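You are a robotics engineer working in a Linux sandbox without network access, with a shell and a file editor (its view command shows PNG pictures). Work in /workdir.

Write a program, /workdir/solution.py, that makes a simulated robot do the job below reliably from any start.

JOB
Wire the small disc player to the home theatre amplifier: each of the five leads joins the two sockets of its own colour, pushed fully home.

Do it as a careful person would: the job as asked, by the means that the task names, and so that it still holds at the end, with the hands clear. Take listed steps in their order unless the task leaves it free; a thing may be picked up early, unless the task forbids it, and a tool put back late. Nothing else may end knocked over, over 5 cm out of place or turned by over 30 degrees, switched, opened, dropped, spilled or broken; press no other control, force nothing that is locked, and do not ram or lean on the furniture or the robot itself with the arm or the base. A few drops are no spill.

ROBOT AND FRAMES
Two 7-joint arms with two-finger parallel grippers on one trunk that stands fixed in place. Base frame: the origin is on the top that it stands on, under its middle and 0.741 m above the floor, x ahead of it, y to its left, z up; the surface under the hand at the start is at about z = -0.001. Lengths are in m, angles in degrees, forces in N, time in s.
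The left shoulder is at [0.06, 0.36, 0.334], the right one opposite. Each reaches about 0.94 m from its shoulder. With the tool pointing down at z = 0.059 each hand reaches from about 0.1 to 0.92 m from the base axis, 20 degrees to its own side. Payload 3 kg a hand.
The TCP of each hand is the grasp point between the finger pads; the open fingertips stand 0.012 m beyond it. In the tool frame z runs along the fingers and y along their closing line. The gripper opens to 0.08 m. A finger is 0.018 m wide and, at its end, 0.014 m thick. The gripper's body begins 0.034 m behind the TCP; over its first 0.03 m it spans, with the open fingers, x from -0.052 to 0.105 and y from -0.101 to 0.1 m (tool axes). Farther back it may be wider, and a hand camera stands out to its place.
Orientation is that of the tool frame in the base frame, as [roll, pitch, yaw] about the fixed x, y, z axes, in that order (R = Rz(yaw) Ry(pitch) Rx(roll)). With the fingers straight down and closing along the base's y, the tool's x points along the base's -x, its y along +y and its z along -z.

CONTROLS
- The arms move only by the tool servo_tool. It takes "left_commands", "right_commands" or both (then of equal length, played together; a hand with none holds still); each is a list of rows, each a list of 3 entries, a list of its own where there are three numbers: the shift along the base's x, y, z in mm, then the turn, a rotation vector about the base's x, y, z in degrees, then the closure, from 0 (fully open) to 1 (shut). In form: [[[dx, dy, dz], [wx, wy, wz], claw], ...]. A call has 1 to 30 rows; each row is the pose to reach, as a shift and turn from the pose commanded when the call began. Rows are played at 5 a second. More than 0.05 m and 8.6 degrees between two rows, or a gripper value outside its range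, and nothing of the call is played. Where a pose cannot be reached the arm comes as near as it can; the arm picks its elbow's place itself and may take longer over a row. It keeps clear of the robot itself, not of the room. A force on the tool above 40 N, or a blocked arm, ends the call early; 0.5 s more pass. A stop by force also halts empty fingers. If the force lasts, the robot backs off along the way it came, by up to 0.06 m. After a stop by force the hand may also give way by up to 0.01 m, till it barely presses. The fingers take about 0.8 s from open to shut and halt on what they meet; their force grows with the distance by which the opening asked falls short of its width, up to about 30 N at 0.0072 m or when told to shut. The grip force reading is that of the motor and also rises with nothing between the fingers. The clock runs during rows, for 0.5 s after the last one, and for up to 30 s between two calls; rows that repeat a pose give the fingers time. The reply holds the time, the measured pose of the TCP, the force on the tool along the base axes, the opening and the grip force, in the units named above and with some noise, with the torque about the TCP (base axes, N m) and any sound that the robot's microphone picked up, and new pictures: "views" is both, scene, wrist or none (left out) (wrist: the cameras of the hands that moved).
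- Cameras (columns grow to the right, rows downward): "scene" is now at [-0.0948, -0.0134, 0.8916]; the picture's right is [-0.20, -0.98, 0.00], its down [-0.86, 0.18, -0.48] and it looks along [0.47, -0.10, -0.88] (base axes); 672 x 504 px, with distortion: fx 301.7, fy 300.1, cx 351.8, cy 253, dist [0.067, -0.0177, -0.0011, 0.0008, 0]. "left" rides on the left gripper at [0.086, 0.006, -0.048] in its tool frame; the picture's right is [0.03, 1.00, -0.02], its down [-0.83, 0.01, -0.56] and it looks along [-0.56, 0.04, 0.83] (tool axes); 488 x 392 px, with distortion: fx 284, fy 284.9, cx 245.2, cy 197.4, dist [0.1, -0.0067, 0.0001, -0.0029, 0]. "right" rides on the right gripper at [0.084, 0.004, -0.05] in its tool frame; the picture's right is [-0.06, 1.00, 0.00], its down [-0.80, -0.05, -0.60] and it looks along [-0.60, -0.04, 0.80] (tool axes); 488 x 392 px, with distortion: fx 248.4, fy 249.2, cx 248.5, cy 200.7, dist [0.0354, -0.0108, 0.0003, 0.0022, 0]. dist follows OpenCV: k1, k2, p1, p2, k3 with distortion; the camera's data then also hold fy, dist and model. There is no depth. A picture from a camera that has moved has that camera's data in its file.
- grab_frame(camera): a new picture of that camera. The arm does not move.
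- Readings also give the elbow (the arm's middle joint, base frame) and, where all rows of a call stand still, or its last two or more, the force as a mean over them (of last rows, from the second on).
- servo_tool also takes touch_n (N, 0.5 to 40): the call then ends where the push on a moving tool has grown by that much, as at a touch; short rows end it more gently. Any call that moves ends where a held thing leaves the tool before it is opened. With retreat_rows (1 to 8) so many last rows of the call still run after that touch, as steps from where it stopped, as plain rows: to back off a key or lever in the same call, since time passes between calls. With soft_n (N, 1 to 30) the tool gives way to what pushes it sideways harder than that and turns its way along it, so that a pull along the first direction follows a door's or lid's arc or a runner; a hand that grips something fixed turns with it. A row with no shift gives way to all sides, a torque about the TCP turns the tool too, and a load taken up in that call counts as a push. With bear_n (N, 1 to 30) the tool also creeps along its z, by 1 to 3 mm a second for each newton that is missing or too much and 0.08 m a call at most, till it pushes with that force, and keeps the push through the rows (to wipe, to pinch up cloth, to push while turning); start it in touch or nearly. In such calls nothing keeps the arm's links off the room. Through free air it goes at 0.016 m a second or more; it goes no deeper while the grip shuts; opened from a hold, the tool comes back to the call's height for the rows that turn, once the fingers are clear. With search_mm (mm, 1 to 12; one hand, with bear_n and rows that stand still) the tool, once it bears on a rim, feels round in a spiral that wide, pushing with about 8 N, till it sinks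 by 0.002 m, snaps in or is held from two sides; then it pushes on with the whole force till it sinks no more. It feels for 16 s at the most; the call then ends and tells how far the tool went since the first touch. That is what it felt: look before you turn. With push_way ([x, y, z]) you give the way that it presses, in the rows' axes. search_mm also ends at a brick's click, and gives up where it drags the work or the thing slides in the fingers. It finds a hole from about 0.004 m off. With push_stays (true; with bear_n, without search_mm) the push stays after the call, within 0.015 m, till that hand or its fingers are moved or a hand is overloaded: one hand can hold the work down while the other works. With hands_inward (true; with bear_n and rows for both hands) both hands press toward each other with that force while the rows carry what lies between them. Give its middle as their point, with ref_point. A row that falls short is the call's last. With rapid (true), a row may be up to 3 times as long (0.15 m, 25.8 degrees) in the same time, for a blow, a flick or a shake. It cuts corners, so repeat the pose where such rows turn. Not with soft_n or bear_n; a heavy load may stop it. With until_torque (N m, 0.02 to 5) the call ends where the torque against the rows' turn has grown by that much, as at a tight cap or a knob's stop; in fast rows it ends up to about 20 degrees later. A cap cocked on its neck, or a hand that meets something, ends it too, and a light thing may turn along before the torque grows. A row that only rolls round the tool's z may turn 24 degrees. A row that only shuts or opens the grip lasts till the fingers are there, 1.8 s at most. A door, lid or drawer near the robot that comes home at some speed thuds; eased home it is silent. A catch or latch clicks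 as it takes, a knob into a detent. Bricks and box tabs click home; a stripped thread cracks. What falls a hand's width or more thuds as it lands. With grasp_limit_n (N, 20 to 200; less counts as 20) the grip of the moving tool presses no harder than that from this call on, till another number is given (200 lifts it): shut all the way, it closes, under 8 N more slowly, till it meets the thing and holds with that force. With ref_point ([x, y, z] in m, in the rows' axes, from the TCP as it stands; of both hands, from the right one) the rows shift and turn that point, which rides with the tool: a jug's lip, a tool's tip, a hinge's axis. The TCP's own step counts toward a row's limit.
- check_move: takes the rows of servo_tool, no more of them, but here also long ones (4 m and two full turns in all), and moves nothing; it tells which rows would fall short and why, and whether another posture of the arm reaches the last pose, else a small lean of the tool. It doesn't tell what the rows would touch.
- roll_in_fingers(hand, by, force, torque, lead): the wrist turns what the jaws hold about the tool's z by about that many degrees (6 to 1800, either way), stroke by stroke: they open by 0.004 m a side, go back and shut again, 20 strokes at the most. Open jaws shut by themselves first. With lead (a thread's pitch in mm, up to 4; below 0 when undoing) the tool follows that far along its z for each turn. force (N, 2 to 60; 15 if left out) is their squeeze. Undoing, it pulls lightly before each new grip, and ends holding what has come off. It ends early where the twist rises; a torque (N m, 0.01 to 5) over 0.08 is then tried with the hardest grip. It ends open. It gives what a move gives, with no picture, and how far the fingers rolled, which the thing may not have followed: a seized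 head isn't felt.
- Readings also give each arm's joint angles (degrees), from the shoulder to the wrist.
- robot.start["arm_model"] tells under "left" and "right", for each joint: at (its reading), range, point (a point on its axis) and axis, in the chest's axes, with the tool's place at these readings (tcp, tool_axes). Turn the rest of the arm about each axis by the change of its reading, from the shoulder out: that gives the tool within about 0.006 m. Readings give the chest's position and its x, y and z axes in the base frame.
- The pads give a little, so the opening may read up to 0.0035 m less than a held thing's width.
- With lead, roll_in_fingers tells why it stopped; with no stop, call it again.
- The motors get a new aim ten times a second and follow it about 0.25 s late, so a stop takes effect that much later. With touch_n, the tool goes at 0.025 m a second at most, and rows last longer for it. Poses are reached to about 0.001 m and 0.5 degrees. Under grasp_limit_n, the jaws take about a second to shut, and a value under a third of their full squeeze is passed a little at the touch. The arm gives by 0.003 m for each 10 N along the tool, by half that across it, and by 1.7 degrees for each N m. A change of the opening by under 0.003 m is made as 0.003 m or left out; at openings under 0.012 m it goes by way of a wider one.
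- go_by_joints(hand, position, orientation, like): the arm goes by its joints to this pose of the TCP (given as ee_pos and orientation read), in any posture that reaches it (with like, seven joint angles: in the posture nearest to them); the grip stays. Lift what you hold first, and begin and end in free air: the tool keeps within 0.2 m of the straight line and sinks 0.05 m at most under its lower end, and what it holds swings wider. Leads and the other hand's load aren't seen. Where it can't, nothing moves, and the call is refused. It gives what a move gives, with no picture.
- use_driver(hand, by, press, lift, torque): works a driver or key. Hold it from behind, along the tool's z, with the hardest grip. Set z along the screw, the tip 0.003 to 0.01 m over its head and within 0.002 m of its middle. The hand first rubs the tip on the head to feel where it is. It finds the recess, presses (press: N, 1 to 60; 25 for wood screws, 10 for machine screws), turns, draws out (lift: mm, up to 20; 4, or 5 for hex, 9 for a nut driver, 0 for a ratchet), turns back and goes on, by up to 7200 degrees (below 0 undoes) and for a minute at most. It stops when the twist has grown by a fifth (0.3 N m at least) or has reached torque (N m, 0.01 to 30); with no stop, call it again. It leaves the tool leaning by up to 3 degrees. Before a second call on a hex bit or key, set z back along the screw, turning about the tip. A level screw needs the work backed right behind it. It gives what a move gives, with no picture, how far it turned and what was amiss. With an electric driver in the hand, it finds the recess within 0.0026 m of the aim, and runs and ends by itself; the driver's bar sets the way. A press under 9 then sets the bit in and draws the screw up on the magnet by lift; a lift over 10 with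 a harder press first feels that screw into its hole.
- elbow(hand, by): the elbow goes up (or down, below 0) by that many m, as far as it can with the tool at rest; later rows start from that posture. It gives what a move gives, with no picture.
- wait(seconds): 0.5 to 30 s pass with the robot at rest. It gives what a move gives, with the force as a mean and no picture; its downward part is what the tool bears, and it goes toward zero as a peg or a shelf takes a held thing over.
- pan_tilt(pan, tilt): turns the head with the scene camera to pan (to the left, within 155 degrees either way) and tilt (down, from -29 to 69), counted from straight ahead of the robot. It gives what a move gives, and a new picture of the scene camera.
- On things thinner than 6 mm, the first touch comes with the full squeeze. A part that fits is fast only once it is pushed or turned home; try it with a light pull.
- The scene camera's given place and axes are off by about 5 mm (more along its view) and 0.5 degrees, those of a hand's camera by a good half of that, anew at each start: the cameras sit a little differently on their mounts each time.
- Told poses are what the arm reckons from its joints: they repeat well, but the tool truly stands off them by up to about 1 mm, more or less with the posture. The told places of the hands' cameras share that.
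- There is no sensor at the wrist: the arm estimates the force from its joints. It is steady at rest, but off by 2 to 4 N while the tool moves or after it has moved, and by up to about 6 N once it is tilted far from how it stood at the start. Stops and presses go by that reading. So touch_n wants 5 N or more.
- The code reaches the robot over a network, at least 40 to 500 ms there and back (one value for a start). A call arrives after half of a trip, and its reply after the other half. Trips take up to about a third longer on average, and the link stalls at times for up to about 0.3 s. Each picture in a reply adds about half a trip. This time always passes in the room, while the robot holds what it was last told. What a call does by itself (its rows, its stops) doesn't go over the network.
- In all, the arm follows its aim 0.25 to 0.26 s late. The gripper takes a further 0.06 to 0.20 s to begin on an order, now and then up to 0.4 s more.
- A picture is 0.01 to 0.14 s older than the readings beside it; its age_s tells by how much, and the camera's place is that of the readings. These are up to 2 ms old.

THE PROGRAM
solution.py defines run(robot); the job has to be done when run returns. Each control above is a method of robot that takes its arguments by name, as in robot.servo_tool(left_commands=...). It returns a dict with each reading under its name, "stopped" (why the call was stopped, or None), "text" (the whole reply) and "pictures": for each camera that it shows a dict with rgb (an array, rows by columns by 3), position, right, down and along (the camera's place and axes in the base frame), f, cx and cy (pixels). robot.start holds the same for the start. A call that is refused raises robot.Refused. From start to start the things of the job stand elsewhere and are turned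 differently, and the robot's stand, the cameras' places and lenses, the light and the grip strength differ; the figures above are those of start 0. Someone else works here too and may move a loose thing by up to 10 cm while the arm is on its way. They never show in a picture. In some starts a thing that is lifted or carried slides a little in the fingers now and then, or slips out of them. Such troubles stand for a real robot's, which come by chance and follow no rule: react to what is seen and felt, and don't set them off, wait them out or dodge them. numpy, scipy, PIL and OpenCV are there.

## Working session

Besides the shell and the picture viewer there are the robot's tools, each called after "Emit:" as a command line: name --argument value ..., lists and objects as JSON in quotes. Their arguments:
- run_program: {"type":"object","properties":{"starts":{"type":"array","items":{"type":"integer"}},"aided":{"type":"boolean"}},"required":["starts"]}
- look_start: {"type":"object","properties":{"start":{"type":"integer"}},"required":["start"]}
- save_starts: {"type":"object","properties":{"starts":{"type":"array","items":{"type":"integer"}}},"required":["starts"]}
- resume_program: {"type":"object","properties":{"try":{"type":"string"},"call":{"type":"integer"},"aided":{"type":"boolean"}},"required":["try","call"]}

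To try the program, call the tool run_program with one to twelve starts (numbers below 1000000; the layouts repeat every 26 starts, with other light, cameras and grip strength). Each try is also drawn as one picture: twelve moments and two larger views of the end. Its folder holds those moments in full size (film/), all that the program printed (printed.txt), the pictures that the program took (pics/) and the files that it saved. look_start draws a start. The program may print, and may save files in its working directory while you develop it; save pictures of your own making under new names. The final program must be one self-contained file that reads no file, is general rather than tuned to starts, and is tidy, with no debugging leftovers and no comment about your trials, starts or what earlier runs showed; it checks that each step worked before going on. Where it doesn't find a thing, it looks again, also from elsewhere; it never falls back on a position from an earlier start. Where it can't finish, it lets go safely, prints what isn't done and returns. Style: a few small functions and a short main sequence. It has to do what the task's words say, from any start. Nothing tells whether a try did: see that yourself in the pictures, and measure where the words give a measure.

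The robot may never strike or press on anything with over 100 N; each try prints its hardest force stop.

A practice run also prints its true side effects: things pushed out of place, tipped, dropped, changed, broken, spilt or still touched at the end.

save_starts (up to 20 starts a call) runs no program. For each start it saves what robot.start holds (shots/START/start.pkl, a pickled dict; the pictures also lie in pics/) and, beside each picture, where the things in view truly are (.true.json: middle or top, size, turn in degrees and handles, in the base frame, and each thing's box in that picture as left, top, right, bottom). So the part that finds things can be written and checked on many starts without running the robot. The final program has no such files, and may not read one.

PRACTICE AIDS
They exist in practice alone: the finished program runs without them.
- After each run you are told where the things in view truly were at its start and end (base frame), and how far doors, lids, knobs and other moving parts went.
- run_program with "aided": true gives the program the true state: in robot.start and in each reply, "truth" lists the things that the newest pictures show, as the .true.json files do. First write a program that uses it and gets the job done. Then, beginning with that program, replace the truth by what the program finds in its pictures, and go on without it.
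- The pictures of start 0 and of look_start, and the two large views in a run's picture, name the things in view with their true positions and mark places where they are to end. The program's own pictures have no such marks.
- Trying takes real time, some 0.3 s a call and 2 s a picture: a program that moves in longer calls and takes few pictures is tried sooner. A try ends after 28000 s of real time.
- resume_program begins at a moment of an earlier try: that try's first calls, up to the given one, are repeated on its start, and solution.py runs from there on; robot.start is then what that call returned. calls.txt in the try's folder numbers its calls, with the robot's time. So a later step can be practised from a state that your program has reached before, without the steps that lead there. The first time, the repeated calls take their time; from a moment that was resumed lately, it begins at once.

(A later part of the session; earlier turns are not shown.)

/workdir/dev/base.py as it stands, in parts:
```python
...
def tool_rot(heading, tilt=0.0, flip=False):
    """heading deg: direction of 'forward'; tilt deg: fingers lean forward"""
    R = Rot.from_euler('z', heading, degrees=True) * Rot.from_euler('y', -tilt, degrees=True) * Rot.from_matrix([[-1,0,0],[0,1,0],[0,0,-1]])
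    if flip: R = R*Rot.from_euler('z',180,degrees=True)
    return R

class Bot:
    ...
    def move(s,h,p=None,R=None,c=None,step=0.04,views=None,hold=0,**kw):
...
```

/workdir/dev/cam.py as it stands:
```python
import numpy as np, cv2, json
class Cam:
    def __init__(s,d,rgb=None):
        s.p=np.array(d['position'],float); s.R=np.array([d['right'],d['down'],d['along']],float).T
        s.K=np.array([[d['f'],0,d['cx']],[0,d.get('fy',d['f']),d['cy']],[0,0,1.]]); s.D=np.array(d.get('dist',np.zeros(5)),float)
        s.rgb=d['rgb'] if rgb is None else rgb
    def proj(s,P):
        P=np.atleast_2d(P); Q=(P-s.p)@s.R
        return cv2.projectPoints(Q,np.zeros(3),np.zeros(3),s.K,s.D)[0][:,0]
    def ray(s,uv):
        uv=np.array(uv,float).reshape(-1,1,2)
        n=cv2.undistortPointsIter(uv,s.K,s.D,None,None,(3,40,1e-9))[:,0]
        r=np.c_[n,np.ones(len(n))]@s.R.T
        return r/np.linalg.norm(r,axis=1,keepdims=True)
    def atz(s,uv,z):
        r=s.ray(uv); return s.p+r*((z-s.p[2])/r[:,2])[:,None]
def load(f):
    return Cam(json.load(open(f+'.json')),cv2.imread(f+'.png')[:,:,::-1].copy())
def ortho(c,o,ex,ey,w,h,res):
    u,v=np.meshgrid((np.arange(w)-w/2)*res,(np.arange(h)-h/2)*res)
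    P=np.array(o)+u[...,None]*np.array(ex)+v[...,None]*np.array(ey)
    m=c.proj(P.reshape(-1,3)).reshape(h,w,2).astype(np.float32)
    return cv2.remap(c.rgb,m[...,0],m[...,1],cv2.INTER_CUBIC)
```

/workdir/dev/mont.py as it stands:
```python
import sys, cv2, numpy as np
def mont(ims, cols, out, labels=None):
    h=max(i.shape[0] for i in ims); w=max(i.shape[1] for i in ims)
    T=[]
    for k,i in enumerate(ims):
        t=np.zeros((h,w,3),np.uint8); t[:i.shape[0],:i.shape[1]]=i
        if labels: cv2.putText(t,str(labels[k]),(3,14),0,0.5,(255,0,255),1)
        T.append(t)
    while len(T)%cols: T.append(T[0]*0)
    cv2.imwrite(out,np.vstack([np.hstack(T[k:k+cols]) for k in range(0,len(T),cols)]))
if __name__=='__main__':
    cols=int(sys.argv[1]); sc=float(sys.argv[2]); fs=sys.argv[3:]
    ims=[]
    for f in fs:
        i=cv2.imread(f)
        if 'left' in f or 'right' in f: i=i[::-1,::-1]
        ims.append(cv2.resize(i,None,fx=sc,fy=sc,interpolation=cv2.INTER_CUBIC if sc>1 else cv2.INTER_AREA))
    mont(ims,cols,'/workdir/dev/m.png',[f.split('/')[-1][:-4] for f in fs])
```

Emit:
resume_program --try "004_start0" --call 24 --aided true

```text
start 0: the program ran to its end; ended at 61 s after 25 calls; force stops 1, the hardest at 60 N; side effects: none; picture: runs/005_start0/film.png
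truly, at the start (base frame, m): green signal lead middle [0.305, 0.131, 0.002]; green signal plug middle [0.406, 0.216, 0.004], turned 117.0 degrees; green signal plug middle [0.432, 0.165, 0.004], turned 115.0 degrees; white signal lead middle [0.247, 0.046, 0.002]; white signal plug middle [0.364, 0.101, 0.004], turned 101.0 degrees; white signal plug middle [0.378, 0.057, 0.005], turned 107.0 degrees; yellow signal lead middle [0.289, 0.02, 0.002]; yellow signal plug middle [0.429, 0.016, 0.004], turned 76.0 degrees; yellow signal plug middle [0.398, -0.037, 0.004], turned 81.0 degrees; red signal lead middle [0.298, -0.092, 0.001]; red signal plug middle [0.434, -0.104, 0.004], turned 72.0 degrees; red signal plug middle [0.4, -0.177, 0.004], turned 74.0 degrees; blue signal lead middle [0.294, -0.355, 0.001]; blue signal plug middle [0.368, -0.275, 0.004], turned 95.0 degrees; blue signal plug middle [0.434, -0.303, 0.004], turned 120.0 degrees; home theatre amplifier middle [0.573, -0.189, 0.046], turned -95.0 degrees
truly, at the end (base frame, m): green signal lead middle [0.305, 0.131, 0.002]; green signal plug middle [0.406, 0.216, 0.004], turned 117.0 degrees; green signal plug middle [0.432, 0.165, 0.004], turned 115.0 degrees; white signal lead middle [0.247, 0.046, 0.002]; white signal plug middle [0.364, 0.101, 0.005], turned 101.0 degrees; white signal plug middle [0.378, 0.057, 0.005], turned 107.0 degrees; yellow signal lead middle [0.336, 0.014, 0.011]; yellow signal plug middle [0.43, 0.016, 0.004], turned 74.0 degrees; yellow signal plug middle [0.486, 0.022, 0.038], turned 87.0 degrees; red signal lead middle [0.298, -0.092, 0.001]; red signal plug middle [0.434, -0.104, 0.004], turned 72.0 degrees; red signal plug middle [0.4, -0.177, 0.004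], turned 74.0 degrees; blue signal lead middle [0.294, -0.355, 0.001]; blue signal plug middle [0.368, -0.275, 0.004], turned 95.0 degrees; small disc player middle [0.588, 0.095, 0.032], turned -91.0 degrees; home theatre amplifier middle [0.573, -0.189, 0.046], turned -95.0 degrees
68, 0.004], [0.412, 0.155, 0.004], [0.387, 0.206, 0.004]], 'top_z': 0.005}, {'name': 'green signal plug', 'centre': [0.406, 0.216, 0.004], 'size': [0.011, 0.011, 0.048], 'yaw': 117.0, 'tilt': 90, 'foot_top_z': [-0.001, 0.009]}, {'name': 'green signal plug', 'centre': [0.432, 0.165, 0.004], 'size': [0.011, 0.011, 0.048], 'yaw': 115.0, 'tilt': 90, 'foot_top_z': [-0.001, 0.009]}, {'name': 'white signal lead', 'centre': [0.247, 0.046, 0.002], 'corners': [[0.158, 0.039, 0.001], [0.171, 0.001, 0.001], [0.357, 0.051, 0.005], [0.342, 0.097, 0.005]], 'top_z': 0.005}, {'name': 'white signal plug', 'centre': [0.364, 0.101, 0.005], 'size': [0.011, 0.011, 0.048], 'yaw': 101.0, 'tilt': 88, 'foot_top_z': [-0.002, 0.011]}, {'name': 'white signal plug', 'centre': [0.378, 0.057, 0.005], 'size': [0.011, 0.011, 0.048], 'yaw': 107.0, 'tilt': 88, 'foot_top_z': [-0.002, 0.011]}, {'name': 'yellow signal lead', 'centre': [0.336, 0.014, 0.011], 'corners': [[0.247, 0.011, 0.004], [0.258, -0.024, 0.006], [0.464, 0.023, 0.037], [0.464, 0.023, 0.037]], 'top_z': 0.037}, {'name': 'yellow signal plug', 'centre': [0.43, 0.016, 0.004], 'size': [0.011, 0.011, 0.048], 'yaw': 74.0, 'tilt': 90, 'foot_top_z': [-0.001, 0.009]}, {'name': 'yellow signal plug', 'centre': [0.486, 0.022, 0.038], 'size': [0.011, 0.011, 0.048], 'yaw': 87.0, 'tilt': 92, 'foot_top_z': [0.03, 0.045]}, {'name': 'red signal lead', 'centre': [0.298, -0.092, 0.001], 'corners': [[0.213, -0.076, 0.001], [0.378, -0.17, 0.004], [0.413, -0.097, 0.004], [0.23, -0.034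, 0.001]], 'top_z': 0.004}, {'name': 'red signal plug', 'centre': [0.434, -0.104, 0.004], 'size': [0.011, 0.011, 0.048], 'yaw': 72.0, 'tilt': 90, 'foot_top_z': [-0.001, 0.009]}, {'name': 'red signal plug', 'centre': [0.4, -0.177, 0.004], 'size': [0.011, 0.011, 0.048], 'yaw': 74.0, 'tilt': 90, 'foot_top_z': [-0.001, 0.009]}, {'name': 'blue signal lead', 'centre': [0.294, -0.355, 0.001], 'corners': [[0.213, -0.391, 0.001], [0.234, -0.423, 0.001], [0.415, -0.314, 0.004], [0.346, -0.277, 0.004]], 'top_z': 0.004}, {'name': 'blue signal plug', 'centre': [0.368, -0.275, 0.004], 'size': [0.011, 0.011, 0.048], 'yaw': 95.0, 'tilt': 90, 'foot_top_z': [-0.001, 0.01]}, {'name': 'blue signal plug', 'centre': [0.434, -0.303, 0.004], 'size': [0.011, 0.011, 0.048], 'yaw': 120.0, 'tilt': 90, 'foot_top_z': [-0.001, 0.009]}, {'name': 'small disc player', 'centre': [0.588, 0.095, 0.032], 'size': [0.245, 0.179, 0.066], 'yaw': -91.0, 'tilt': 0, 'foot_top_z': [-0.001, 0.065]}], 'pictures': {}}
```

```bash
cd /workdir/runs/005*; grep -v '^      q' printed.txt | cut -c1-400 | sed 's/T \[.*gap/gap/' | head -48; grep -i sound printed.txt | head
```

```text
right t 29.6 real 1.3 cmd [ 0.4116 -0.2154  0.108 ] pos [0.4109, -0.2152, 0.1084] [-179.9, 29.5, -104.1] F [0.1, 0.2, -0.5] gap 0.0799 0.0 None
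left t 30.9 real 2.4 cmd [0.4709 0.0226 0.0476] pos [0.4718, 0.0218, 0.0476] [180.0, 10.1, 177.2] F [-12.2, -3.8, -2.2] gap 0.0095 30.1 None
      truth [('yellow', [0.43, 0.016, 0.004], 75.0, 90), ('yellow', [0.479, 0.022, 0.038], 86.0, 91), ('small ', [0.586, 0.094, 0.032], -91.0, 0)]
left t 32.3 real 2.9 cmd [0.4729 0.0226 0.0476] pos [0.4741, 0.0215, 0.0475] [-179.9, 10.1, 177.2] F [-10.6, -5.8, -2.3] gap 0.0095 29.5 None
      truth [('yellow', [0.43, 0.016, 0.004], 74.0, 90), ('yellow', [0.481, 0.021, 0.038], 86.0, 91), ('small ', [0.587, 0.094, 0.032], -91.0, 0)]
left t 33.7 real 2.5 cmd [0.4749 0.0225 0.0476] pos [0.4745, 0.0216, 0.0475] [180.0, 10.0, 177.2] F [-14.0, -4.6, -1.0] gap 0.0095 30.1 None
      truth [('yellow', [0.43, 0.016, 0.004], 74.0, 90), ('yellow', [0.482, 0.021, 0.038], 86.0, 91), ('small ', [0.588, 0.094, 0.032], -91.0, 0)]
left t 35.1 real 2.2 cmd [0.4769 0.0224 0.0476] pos [0.4751, 0.0216, 0.0477] [-180.0, 9.9, 177.2] F [-18.4, -3.3, -0.5] gap 0.0095 29.9 None
      truth [('yellow', [0.43, 0.016, 0.004], 74.0, 90), ('yellow', [0.482, 0.021, 0.038], 86.0, 91), ('small ', [0.588, 0.094, 0.032], -91.0, 0)]
left t 36.4 real 1.6 cmd [0.4789 0.0224 0.0476] pos [0.4754, 0.0216, 0.0477] [180.0, 9.8, 177.1] F [-23.2, -3.4, 1.2] gap 0.0095 30.4 None
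      truth [('yellow', [0.43, 0.016, 0.004], 74.0, 90), ('yellow', [0.482, 0.021, 0.038], 86.0, 91), ('small ', [0.588, 0.094, 0.032], -91.0, 0)]
left t 37.8 real 2.4 cmd [0.4809 0.0223 0.0476] pos [0.4777, 0.0218, 0.0472] [179.9, 9.6, 177.3] F [-23.1, -1.8, 0.1] gap 0.0095 30.4 None
      truth [('yellow', [0.43, 0.016, 0.004], 74.0, 90), ('yellow', [0.484, 0.022, 0.038], 87.0, 92), ('small ', [0.588, 0.095, 0.032], -91.0, 0)]
left t 39.1 real 2.3 cmd [0.4829 0.0222 0.0476] pos [0.4787, 0.0218, 0.0473] [179.8, 9.6, 177.3] F [-25.0, 0.2, 0.6] gap 0.0095 30.3 None
      truth [('yellow', [0.43, 0.016, 0.004], 74.0, 90), ('yellow', [0.485, 0.022, 0.038], 87.0, 92), ('small ', [0.588, 0.095, 0.032], -91.0, 0)]
left t 40.5 real 2.2 cmd [0.4849 0.0221 0.0476] pos [0.4797, 0.0218, 0.0473] [179.8, 9.5, 177.2] F [-28.5, 0.1, 1.6] gap 0.0095 29.7 None
      truth [('yellow', [0.43, 0.016, 0.004], 74.0, 90), ('yellow', [0.486, 0.022, 0.038], 87.0, 92), ('small ', [0.588, 0.095, 0.032], -91.0, 0)]
left t 41.9 real 1.9 cmd [0.4869 0.0221 0.0476] pos [0.4803, 0.0219, 0.0471] [179.8, 9.5, 177.2] F [-30.5, 0.4, 2.2] gap 0.0095 29.5 None
      truth [('yellow', [0.43, 0.016, 0.004], 74.0, 90), ('yellow', [0.486, 0.022, 0.038], 87.0, 92), ('small ', [0.588, 0.095, 0.032], -91.0, 0)]
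left t 43.3 real 1.8 cmd [0.4819 0.0222 0.0476] pos [0.4803, 0.0219, 0.0471] [180.0, 9.7, 177.4] F [-17.2, -2.5, -1.3] gap 0.0095 30.2 None
      truth [('yellow', [0.43, 0.016, 0.004], 74.0, 90), ('yellow', [0.486, 0.022, 0.038], 87.0, 92), ('small ', [0.588, 0.095, 0.032], -91.0, 0)]
left t 44.6 real 1.9 cmd [0.4799 0.0223 0.0476] pos [0.4803, 0.0219, 0.0471] [-180.0, 9.8, 177.5] F [-11.8, -2.6, -2.4] gap 0.0095 30.1 None
      truth [('yellow', [0.43, 0.016, 0.004], 74.0, 90), ('yellow', [0.486, 0.022, 0.038], 87.0, 92), ('small ', [0.588, 0.095, 0.032], -91.0, 0)]
left t 46.0 real 2.4 cmd [0.4779 0.0224 0.0476] pos [0.4803, 0.0219, 0.0471] [-179.9, 9.9, 177.6] F [-6.4, -4.7, -4.1] gap 0.0095 30.2 None
      truth [('yellow', [0.43, 0.016, 0.004], 74.0, 90), ('yellow', [0.486, 0.022, 0.038], 87.0, 92), ('small ', [0.588, 0.095, 0.032], -91.0, 0)]
left t 47.4 real 2.5 cmd [0.4759 0.0225 0.0476] pos [0.48, 0.0222, 0.0471] [-179.8, 10.0, 177.6] F [-2.3, -6.5, -5.3] gap 0.0095 29.9 None
      truth [('yellow', [0.43, 0.016, 0.004], 74.0, 90), ('yellow', [0.486, 0.022, 0.038], 87.0, 92), ('small ', [0.588, 0.095, 0.032], -91.0, 0)]
left t 48.8 real 2.6 cmd [0.4739 0.0225 0.0476] pos [0.4789, 0.0233, 0.0473] [-179.9, 10.3, 177.6] F [1.7, -3.9, -5.6] gap 0.0095 30.1 None
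      truth [('yellow', [0.43, 0.016, 0.004], 74.0, 90), ('yellow', [0.484, 0.023, 0.038], 87.0, 92), ('small ', [0.587, 0.095, 0.032], -92.0, 0)]
left t 50.1 real 2.3 cmd [0.4719 0.0226 0.0476] pos [0.4782, 0.0237, 0.0474] [-179.9, 10.3, 177.7] F [3.9, -2.8, -6.0] gap 0.0095 29.8 None
      truth [('yellow', [0.43, 0.016, 0.004], 74.0, 90), ('yellow', [0.484, 0.024, 0.038], 87.0, 92), ('small ', [0.587, 0.095, 0.032], -92.0, 0)]
left t 51.5 real 2.5 cmd [0.4699 0.0227 0.0476] pos [0.4765, 0.0244, 0.0474] [-180.0, 10.3, 177.8] F [6.5, 0.3, -6.5] gap 0.0095 29.9 None
      truth [('yellow', [0.43, 0.016, 0.004], 74.0, 90), ('yellow', [0.482, 0.024, 0.038], 87.0, 92), ('small ', [0.586, 0.096, 0.032], -92.0, 0)]
left t 52.9 real 2.8 cmd [0.4679 0.0227 0.0476] pos [0.4751, 0.0253, 0.0473] [179.9, 10.4, 177.9] F [6.8, 1.5, -5.9] gap 0.0095 30.1 None
      truth [('yellow', [0.43, 0.016, 0.004], 74.0, 90), ('yellow', [0.481, 0.025, 0.038], 87.0, 92), ('small ', [0.585, 0.096, 0.032], -93.0, 0)]
left t 55.4 real 4.6 cmd [0.4879 0.022  0.0476] pos [0.4808, 0.0222, 0.0471] [-179.9, 9.9, 177.5] F [0.5, -3.5, -4.9] gap 0.0095 30.2 stopped in row 9 (left hand): the force on the tool changed by as much as was asked; the commanded pose now lies on the row's line, as far along as the tool got
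   >> ["left joints allow a turn about the tool's z of: [300.0, -120.0]", 'stops so far: 1, the hardest at 60 N', "stopped in row 9 (left hand): the force on the tool changed by as much as was asked; the commanded pose now lies on the row's line, as far along as the tool got"]
      truth [('yellow', [0.43, 0.016, 0.004], 74.0, 90), ('yellow', [0.486, 0.022, 0.038], 87.0, 92), ('small ', [0.588, 0.095, 0.032], -91.0, 0)]
left t 57.0 real 2.0 cmd [0.4808 0.0222 0.0471] pos [0.4808, 0.0222, 0.047] [-179.9, 9.8, 177.5] F [-0.2, 0.0, -2.3] gap 0.0196 0.0 None
      truth [('yellow', [0.43, 0.016, 0.004], 74.0, 90), ('yellow', [0.486, 0.022, 0.038], 87.0, 92), ('small ', [0.588, 0.095, 0.032], -91.0, 0)]
left t 58.3 real 0.9 cmd [0.4708 0.0225 0.0971] pos [0.4711, 0.0239, 0.0983] [-179.8, 10.3, 177.5] F [-0.3, -1.3, -3.2] gap 0.0196 0.0 None
      truth [('yellow', [0.43, 0.016, 0.004], 74.0, 90), ('yellow', [0.486, 0.022, 0.038], 87.0, 92), ('small ', [0.588, 0.095, 0.032], -91.0, 0)]
left t 59.8 real 1.2 cmd [0.5308 0.0205 0.1471] pos [0.5304, 0.021, 0.149] [179.8, -14.6, 179.9] F [0.0, 0.3, -1.6] gap 0.0799 0.0 None
      truth [('yellow', [0.43, 0.016, 0.004], 74.0, 90), ('yellow', [0.486, 0.022, 0.038], 87.0, 92), ('small ', [0.588, 0.095, 0.032], -91.0, 0)]
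{'stopped': None, 'text': 'left hand would fall short: row 1, 2 (row 1: the arm would meet the other arm; short by 0.08 m and 0.0 degrees; no clear posture reaches the last pose from here)', 'left hand would fall short': 'row 1, 2 (row 1: the arm would meet the other arm; short by 0.08 m and 0.0 degrees; no clear posture reaches the last pose from here)', 'truth': [{'name': 'green signal lead', 'c
{'stopped': None, 'text': 'every row is in reach', 'every row is in reach': '', 'truth': [{'name': 'green signal lead', 'centre': [0.305, 0.131, 0.002], 'corners': [[0.221, 0.105, 0.004], [0.243, 0.068, 0.004], [0.412, 0.155, 0.004], [0.387, 0.206, 0.004]], 'top_z': 0.005}, {'name': 'green signal plug', 'centre': [0.406, 0.216, 0.004], 'size': [0.011, 0.011, 0.048], 'yaw': 117.0, 'tilt': 90, 'foot
```

```bash
cd /workdir/dev; ls ../runs/005_start0/pics/*.png | tail -5; cat > t3.py <<'EOF'
from cam import *
from mont import mont
import glob
d=sorted(glob.glob('/workdir/runs/005_start0/pics/*.png'))
def g(im,gm=0.6): return (255*(im/255.)**gm).astype(np.uint8)
def grid(im,n):
    im=im.copy(); h,w=im.shape[:2]
    im[h//2%n::n,::4]=(255,255,0); im[::4,w//2%n::n]=(255,255,0); return im
ims=[load(f[:-4]).rgb[::-1,::-1] for f in d[-4:]]
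c=load(d[-2][:-4]); a=np.radians(-3)
ims.append(grid(g(ortho(c,[0.486,0.022,0.038],[np.cos(a),np.sin(a),0],[np.sin(a),-np.cos(a),0],488,392,1.25e-4)),80))
c=load(d[-1][:-4])
ims.append(grid(g(ortho(c,[0.486,0.022,0.038],[np.cos(a),np.sin(a),0],[0,0,-1],488,392,1.25e-4)),80))
mont([i[:,:,::-1] for i in ims],3,'m.png')
EOF
python3 t3.py
```

```text
../runs/005_start0/pics/053_left.png
../runs/005_start0/pics/055_left.png
../runs/005_start0/pics/056_left.png
../runs/005_start0/pics/057_left.png
../runs/005_start0/pics/058_right.png
```

View /workdir/dev/m.png

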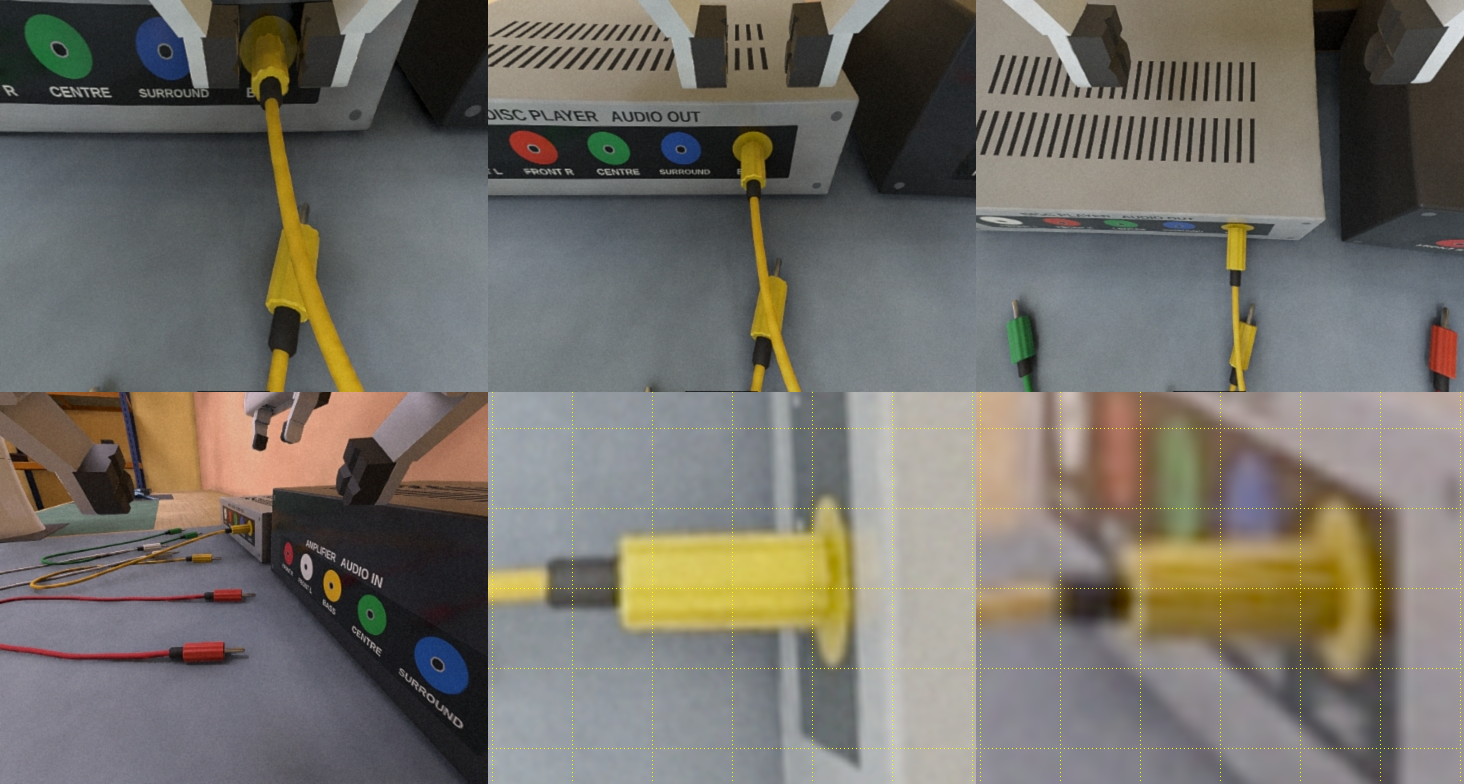

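Emit:
save_starts --starts '[26,37,42,28,52,63,68]'

```text
shots/26: start.pkl, pics/000_scene.true.json, pics/000_right.true.json, pics/000_left.true.json
shots/37: start.pkl, pics/000_scene.true.json, pics/000_right.true.json, pics/000_left.true.json
shots/42: start.pkl, pics/000_scene.true.json, pics/000_right.true.json, pics/000_left.true.json
shots/28: start.pkl, pics/000_scene.true.json, pics/000_right.true.json, pics/000_left.true.json
shots/52: start.pkl, pics/000_scene.true.json, pics/000_right.true.json, pics/000_left.true.json
shots/63: start.pkl, pics/000_scene.true.json, pics/000_right.true.json, pics/000_left.true.json
shots/68: start.pkl, pics/000_scene.true.json, pics/000_right.true.json, pics/000_left.true.json
```

```bash
cd /workdir/dev; cat > t4.py <<'EOF'
from cam import *
from mont import mont
def truth(i):
    T={}
    for c in('scene','left','right'):
        for x in json.load(open(f'../shots/{i}/pics/000_{c}.true.json'))['things']:
            T[(x['name'],tuple(x['centre']))]=x
    return list(T.values())
if __name__=='__main__':
    ims=[];L=[0,26,52,11,37,63,16,42,68,2,28,9]
    for i in L:
        T=truth(i)
        print(i,[(x['name'][:5],x['centre'],x['yaw'],x['size']) for x in T if 'signal' not in x['name']],[(x['centre'][:2],x['yaw'],x['size']) for x in T if x['name']=='white signal plug'])
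        c=load(f'../shots/{i}/pics/000_scene')
        ims.append(ortho(c,[0.45,0,0.03],[0,-1,0],[-1,0,0],500,400,1.6e-3)[:,:,::-1])
    mont(ims,3,'m.png',L)
EOF
python3 t4.py
```

```text
0 [('home ', [0.573, -0.189, 0.046], -95.0, [0.254, 0.179, 0.094])] [([0.364, 0.101], 101.0, [0.011, 0.011, 0.048]), ([0.378, 0.057], 107.0, [0.011, 0.011, 0.048])]
26 [('home ', [0.573, -0.189, 0.046], -95.0, [0.254, 0.179, 0.094])] [([0.364, 0.101], 101.0, [0.011, 0.011, 0.048]), ([0.378, 0.057], 107.0, [0.011, 0.011, 0.048])]
52 [('home ', [0.573, -0.189, 0.046], -95.0, [0.254, 0.179, 0.094])] [([0.364, 0.101], 101.0, [0.011, 0.011, 0.048]), ([0.378, 0.057], 107.0, [0.011, 0.011, 0.048])]
11 [('small', [0.552, 0.186, 0.026], -108.0, [0.244, 0.178, 0.066])] [([0.368, 0.138], 45.0, [0.011, 0.011, 0.048]), ([0.315, 0.053], 55.0, [0.011, 0.011, 0.048])]
37 [('home ', [0.586, -0.117, 0.04], -84.0, [0.253, 0.178, 0.094])] [([0.368, 0.138], 45.0, [0.011, 0.011, 0.048]), ([0.315, 0.053], 55.0, [0.011, 0.011, 0.048])]
63 [('home ', [0.586, -0.118, 0.04], -84.0, [0.253, 0.178, 0.094])] [([0.368, 0.138], 45.0, [0.011, 0.011, 0.048]), ([0.315, 0.053], 55.0, [0.011, 0.011, 0.048])]
16 [('small', [0.529, 0.112, 0.026], -95.0, [0.246, 0.18, 0.066])] [([0.368, 0.094], 115.0, [0.011, 0.011, 0.048]), ([0.362, -0.013], 95.0, [0.011, 0.011, 0.048])]
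42 [('small', [0.529, 0.112, 0.026], -95.0, [0.246, 0.18, 0.066])] [([0.368, 0.094], 115.0, [0.011, 0.011, 0.048]), ([0.362, -0.013], 95.0, [0.011, 0.011, 0.048])]
68 [('small', [0.529, 0.112, 0.026], -95.0, [0.246, 0.18, 0.066])] [([0.368, 0.094], 115.0, [0.011, 0.011, 0.048]), ([0.362, -0.013], 95.0, [0.011, 0.011, 0.048])]
2 [('home ', [0.611, -0.167, 0.044], -59.0, [0.256, 0.18, 0.095])] [([0.272, -0.102], 153.0, [0.011, 0.011, 0.048]), ([0.316, -0.13], 149.0, [0.011, 0.011, 0.048])]
28 [('small', [0.437, 0.093, 0.029], -62.0, [0.246, 0.18, 0.066])] [([0.272, -0.102], 152.0, [0.011, 0.011, 0.048]), ([0.307, -0.119], 150.0, [0.011, 0.011, 0.048])]
9 [('home ', [0.521, -0.208, 0.046], -102.0, [0.253, 0.178, 0.094])] [([0.423, 0.11], 86.0, [0.011, 0.011, 0.048]), ([0.442, 0.094], 113.0, [0.011, 0.011, 0.048])]
```

View /workdir/dev/m.png

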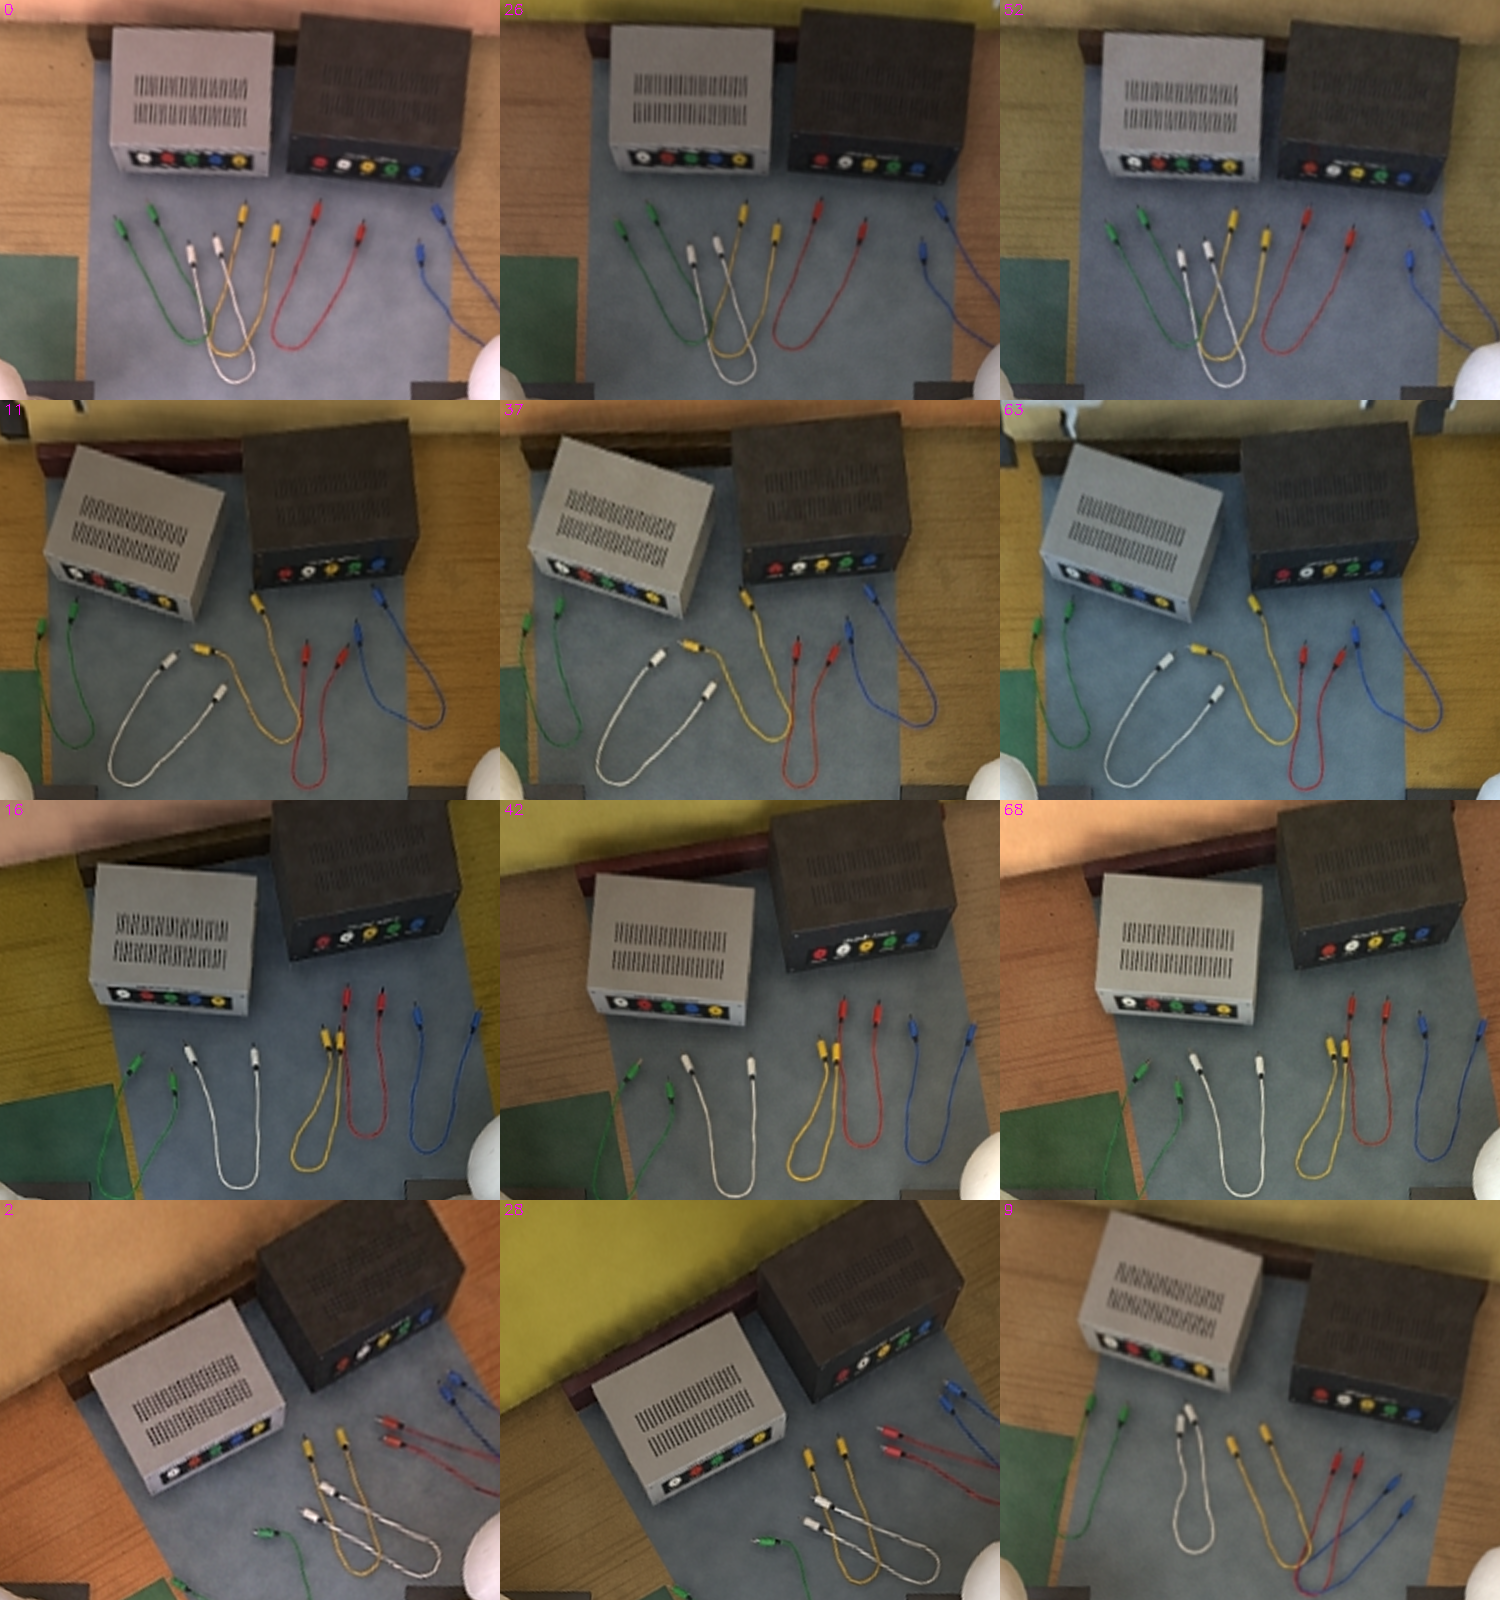

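```bash
cd /workdir && cat dev/base.py > solution.py; cat >> solution.py <<'EOF'
def hv(a): return np.array([np.cos(np.radians(a)),np.sin(np.radians(a)),0])
BOX={}
def tr(r):
    for x in r['truth']:
        if 'signal' not in x['name']: BOX[x['name'][0]]=x
    print('      truth',[(x['name'][:6],x['centre'],x.get('yaw')) for x in r['truth'] if 'signal' not in x['name']])
def run(robot):
    import sys; sys.stdout=open('log.txt','w')
    b=Bot(robot); Z=np.array([0,0,1.]); tr(robot.start)
    b.move('right',[0.4,-0.4,0.3])
    tr(b.move('left',[0.38,0.14,0.16],tool_rot(0,10),c=1,views='both'))
    for k,h in (('s','left'),('h','right')):
        if h=='right':
            b.move('left',[0.4,0.4,0.3]); tr(b.move('right',[0.4,-0.15,0.16],tool_rot(0,10),c=1,views='both'))
        x=BOX[k]; a=x['yaw']+90; n=hv(a); z0=x['foot_top_z'][0]
        f=np.array(x['centre'])-n*x['size'][1]/2; f[2]=z0+0.035
        b.move(h,f-n*0.04+Z*0.05,tool_rot(0,20))
        b.move(h,f-n*0.025)
        for i in range(12):
            r=b.move(h,b.p[h]+hv(3)*0.01,step=0.002,touch_n=30,views='wrist'); tr(r)
            if r['stopped'] or r[h+'_wrist_force'][0]<-15: break
        b.move(h,b.p[h]-hv(0)*0.04)
        if k=='s':
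            x=BOX[k]; a=x['yaw']+90; n=hv(a); c=np.array(x['centre']); c[2]=x['foot_top_z'][1]+0.012
            b.move(h,b.p[h]+Z*0.1,tool_rot(a,0))
            b.move(h,c+Z*0.04-n*0.01,c=0)
            b.move(h,c+Z*0.01-n*0.01,c=0)
            b.move(h,b.p[h]-Z*0.02,step=0.002,touch_n=6)
            b.move(h,b.p[h]-Z*0.007,step=0.002)
            for i in range(3): tr(b.move(h,b.p[h]-n*0.012,step=0.004,views='both'))
            b.move(h,b.p[h]+Z*0.1)
        else:
            x=BOX[k]; a=x['yaw']+90; n=hv(a)
            f=np.array(x['centre'])-n*x['size'][1]/2; f[2]=z0+0.047
            for tilt,dz in ((15,0),(12,0),(9,0),(12,-0.003),(15,-0.003),(15,-0.006)):
                b.move(h,f-n*0.05+Z*dz,tool_rot(a,tilt))
                r=b.move(h,f+Z*dz,step=0.003,touch_n=6)
                print('   TILT',tilt,dz,'dist',(f-r[h+'_ee_pos'])@n, x['foot_top_z'])
            b.move(h,f-n*0.05)
    sys.stdout.flush()
EOF
```

```text
(no output)
```

Emit:
run_program --starts '[11,16]' --aided true

```text
start 11: the program ran to its end; ended at 84 s after 36 calls; force stops 1, the hardest at 159 N; side effects: none; picture: runs/007_start11/film.png
truly, at the start (base frame, m): green signal lead middle [0.313, 0.317, -0.005]; green signal plug middle [0.424, 0.353, -0.002], turned 75.0 degrees; green signal plug middle [0.451, 0.3, -0.002], turned 74.0 degrees; white signal lead middle [0.24, 0.173, -0.005]; white signal plug middle [0.368, 0.138, -0.002], turned 45.0 degrees; white signal plug middle [0.315, 0.053, -0.002], turned 55.0 degrees; yellow signal lead middle [0.322, -0.023, -0.005]; yellow signal plug middle [0.387, 0.086, -0.002], turned 166.0 degrees; yellow signal plug middle [0.464, -0.006, -0.002], turned 120.0 degrees; red signal lead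 middle [0.252, -0.099, -0.005]; red signal plug middle [0.379, -0.089, -0.002], turned 83.0 degrees; red signal plug middle [0.374, -0.15, -0.002], turned 62.0 degrees; blue signal lead middle [0.336, -0.254, -0.005]; blue signal plug middle [0.414, -0.175, -0.002], turned 99.0 degrees; blue signal plug middle [0.475, -0.21, -0.002], turned 124.0 degrees; small disc player middle [0.552, 0.186, 0.026], turned -108.0 degrees
truly, at the end (base frame, m): green signal lead middle [0.313, 0.317, -0.005]; green signal plug middle [0.424, 0.353, -0.002], turned 75.0 degrees; green signal plug middle [0.451, 0.3, -0.002], turned 74.0 degrees; white signal lead middle [0.24, 0.173, -0.005]; white signal plug middle [0.368, 0.138, -0.002], turned 45.0 degrees; white signal plug middle [0.315, 0.053, -0.002], turned 55.0 degrees; yellow signal lead middle [0.322, -0.023, -0.005]; yellow signal plug middle [0.387, 0.086, -0.002], turned 166.0 degrees; yellow signal plug middle [0.464, -0.006, -0.002], turned 120.0 degrees; red signal lead middle [0.252, -0.099, -0.005]; red signal plug middle [0.379, -0.089, -0.002], turned 83.0 degrees; red signal plug middle [0.374, -0.15, -0.002], turned 62.0 degrees; blue signal lead middle [0.336, -0.254, -0.005]; blue signal plug middle [0.414, -0.175, -0.002], turned 99.0 degrees; blue signal plug middle [0.475, -0.21, -0.002], turned 124.0 degrees; home theatre amplifier middle [0.587, -0.117, 0.04], turned -84.0 degrees

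start 16: the program ran to its end; ended at 62 s after 37 calls; force stops 2, the hardest at 196 N; side effects: none; picture: runs/007_start16/film.png
truly, at the start (base frame, m): green signal lead middle [0.22, 0.195, -0.005]; green signal plug middle [0.353, 0.183, -0.002], turned 53.0 degrees; green signal plug middle [0.322, 0.122, -0.002], turned 97.0 degrees; white signal lead middle [0.239, 0.022, -0.005]; white signal plug middle [0.368, 0.094, -0.002], turned 115.0 degrees; white signal plug middle [0.362, -0.013, -0.002], turned 95.0 degrees; yellow signal lead middle [0.265, -0.124, -0.005]; yellow signal plug middle [0.392, -0.131, -0.002], turned 104.0 degrees; yellow signal plug middle [0.388, -0.154, -0.002], turned 91.0 degrees; red signal lead middle [0.326, -0.195, -0.005]; red signal plug middle [0.458, -0.165, -0.002], turned 82.0 degrees; red signal plug middle [0.451, -0.223, -0.002], turned 82.0 degrees; blue signal lead middle [0.298, -0.313, -0.005]; blue signal plug middle [0.427, -0.283, -0.002], turned 102.0 degrees; blue signal plug middle [0.421, -0.38, -0.002], turned 71.0 degrees; small disc player middle [0.529, 0.112, 0.026], turned -95.0 degrees
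truly, at the end (base frame, m): green signal lead middle [0.22, 0.195, -0.005]; green signal plug middle [0.353, 0.183, -0.002], turned 53.0 degrees; green signal plug middle [0.322, 0.122, -0.002], turned 97.0 degrees; white signal lead middle [0.239, 0.022, -0.005]; white signal plug middle [0.368, 0.094, -0.002], turned 115.0 degrees; white signal plug middle [0.362, -0.013, -0.002], turned 95.0 degrees; yellow signal lead middle [0.265, -0.124, -0.005]; yellow signal plug middle [0.392, -0.131, -0.002], turned 104.0 degrees; yellow signal plug middle [0.388, -0.154, -0.002], turned 91.0 degrees; red signal lead middle [0.326, -0.195, -0.005]; red signal plug middle [0.458, -0.165, -0.002], turned 82.0 degrees; red signal plug middle [0.451, -0.223, -0.002], turned 82.0 degrees; blue signal lead middle [0.298, -0.313, -0.005]; blue signal plug middle [0.427, -0.283, -0.002], turned 102.0 degrees; blue signal plug middle [0.421, -0.38, -0.002], turned 71.0 degrees; home theatre amplifier middle [0.629, -0.181, 0.04], turned -81.0 degrees
```

```bash
cd /workdir/runs; for d in 006* 007*; do echo $d; grep -E 'truth|TILT' $d/log.txt | uniq; done; grep -E '^(left|right)|  q' 006*/log.txt | sed 's/T \[.*gap.*//; s/real.*pos/pos/' | paste - - | cut -c1-190 | sed -n '3,50p'
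```

```text
006*
007_start11
      truth [('small ', [0.552, 0.186, 0.026], -108.0)]
      truth [('small ', [0.552, 0.186, 0.026], -108.0), ('home t', [0.586, -0.117, 0.04], -84.0)]
      truth [('small ', [0.556, 0.185, 0.026], -108.0), ('home t', [0.586, -0.117, 0.04], -84.0)]
      truth [('small ', [0.556, 0.185, 0.026], -108.0)]
      truth [('small ', [0.555, 0.186, 0.026], -108.0)]
      truth [('small ', [0.554, 0.186, 0.026], -108.0)]
      truth [('home t', [0.586, -0.117, 0.04], -84.0)]
      truth [('home t', [0.587, -0.117, 0.04], -84.0)]
   TILT 15 0 dist 0.011738189933884565 [-0.007, 0.087]
   TILT 12 0 dist 0.011502550443234706 [-0.007, 0.087]
   TILT 9 0 dist 0.01230354453212522 [-0.007, 0.087]
   TILT 12 -0.003 dist 0.011151929642990376 [-0.007, 0.087]
   TILT 15 -0.003 dist 0.01181673643076785 [-0.007, 0.087]
   TILT 15 -0.006 dist 0.017422493857541306 [-0.007, 0.087]
007_start16
      truth [('small ', [0.529, 0.112, 0.026], -95.0)]
      truth [('small ', [0.534, 0.112, 0.026], -95.0)]
      truth [('small ', [0.539, 0.113, 0.026], -95.0)]
      truth [('small ', [0.538, 0.113, 0.026], -95.0)]
      truth [('home t', [0.627, -0.181, 0.04], -80.0)]
      truth [('home t', [0.627, -0.181, 0.04], -80.0), ('small ', [0.538, 0.113, 0.026], -95.0)]
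      truth [('home t', [0.629, -0.181, 0.04], -81.0), ('small ', [0.538, 0.113, 0.026], -95.0)]
   TILT 15 0 dist 0.011188660112601995 [-0.007, 0.088]
   TILT 12 0 dist 0.010517829875724862 [-0.007, 0.088]
   TILT 9 0 dist 0.011271785500157476 [-0.007, 0.088]
   TILT 12 -0.003 dist 0.010434704488169274 [-0.007, 0.088]
   TILT 15 -0.003 dist 0.011287428946661498 [-0.007, 0.088]
   TILT 15 -0.006 dist 0.02498592896932382 [-0.007, 0.088]grep: 006*/log.txt: No such file or directory
grep: 006*/log.txt: No such file or directory
```

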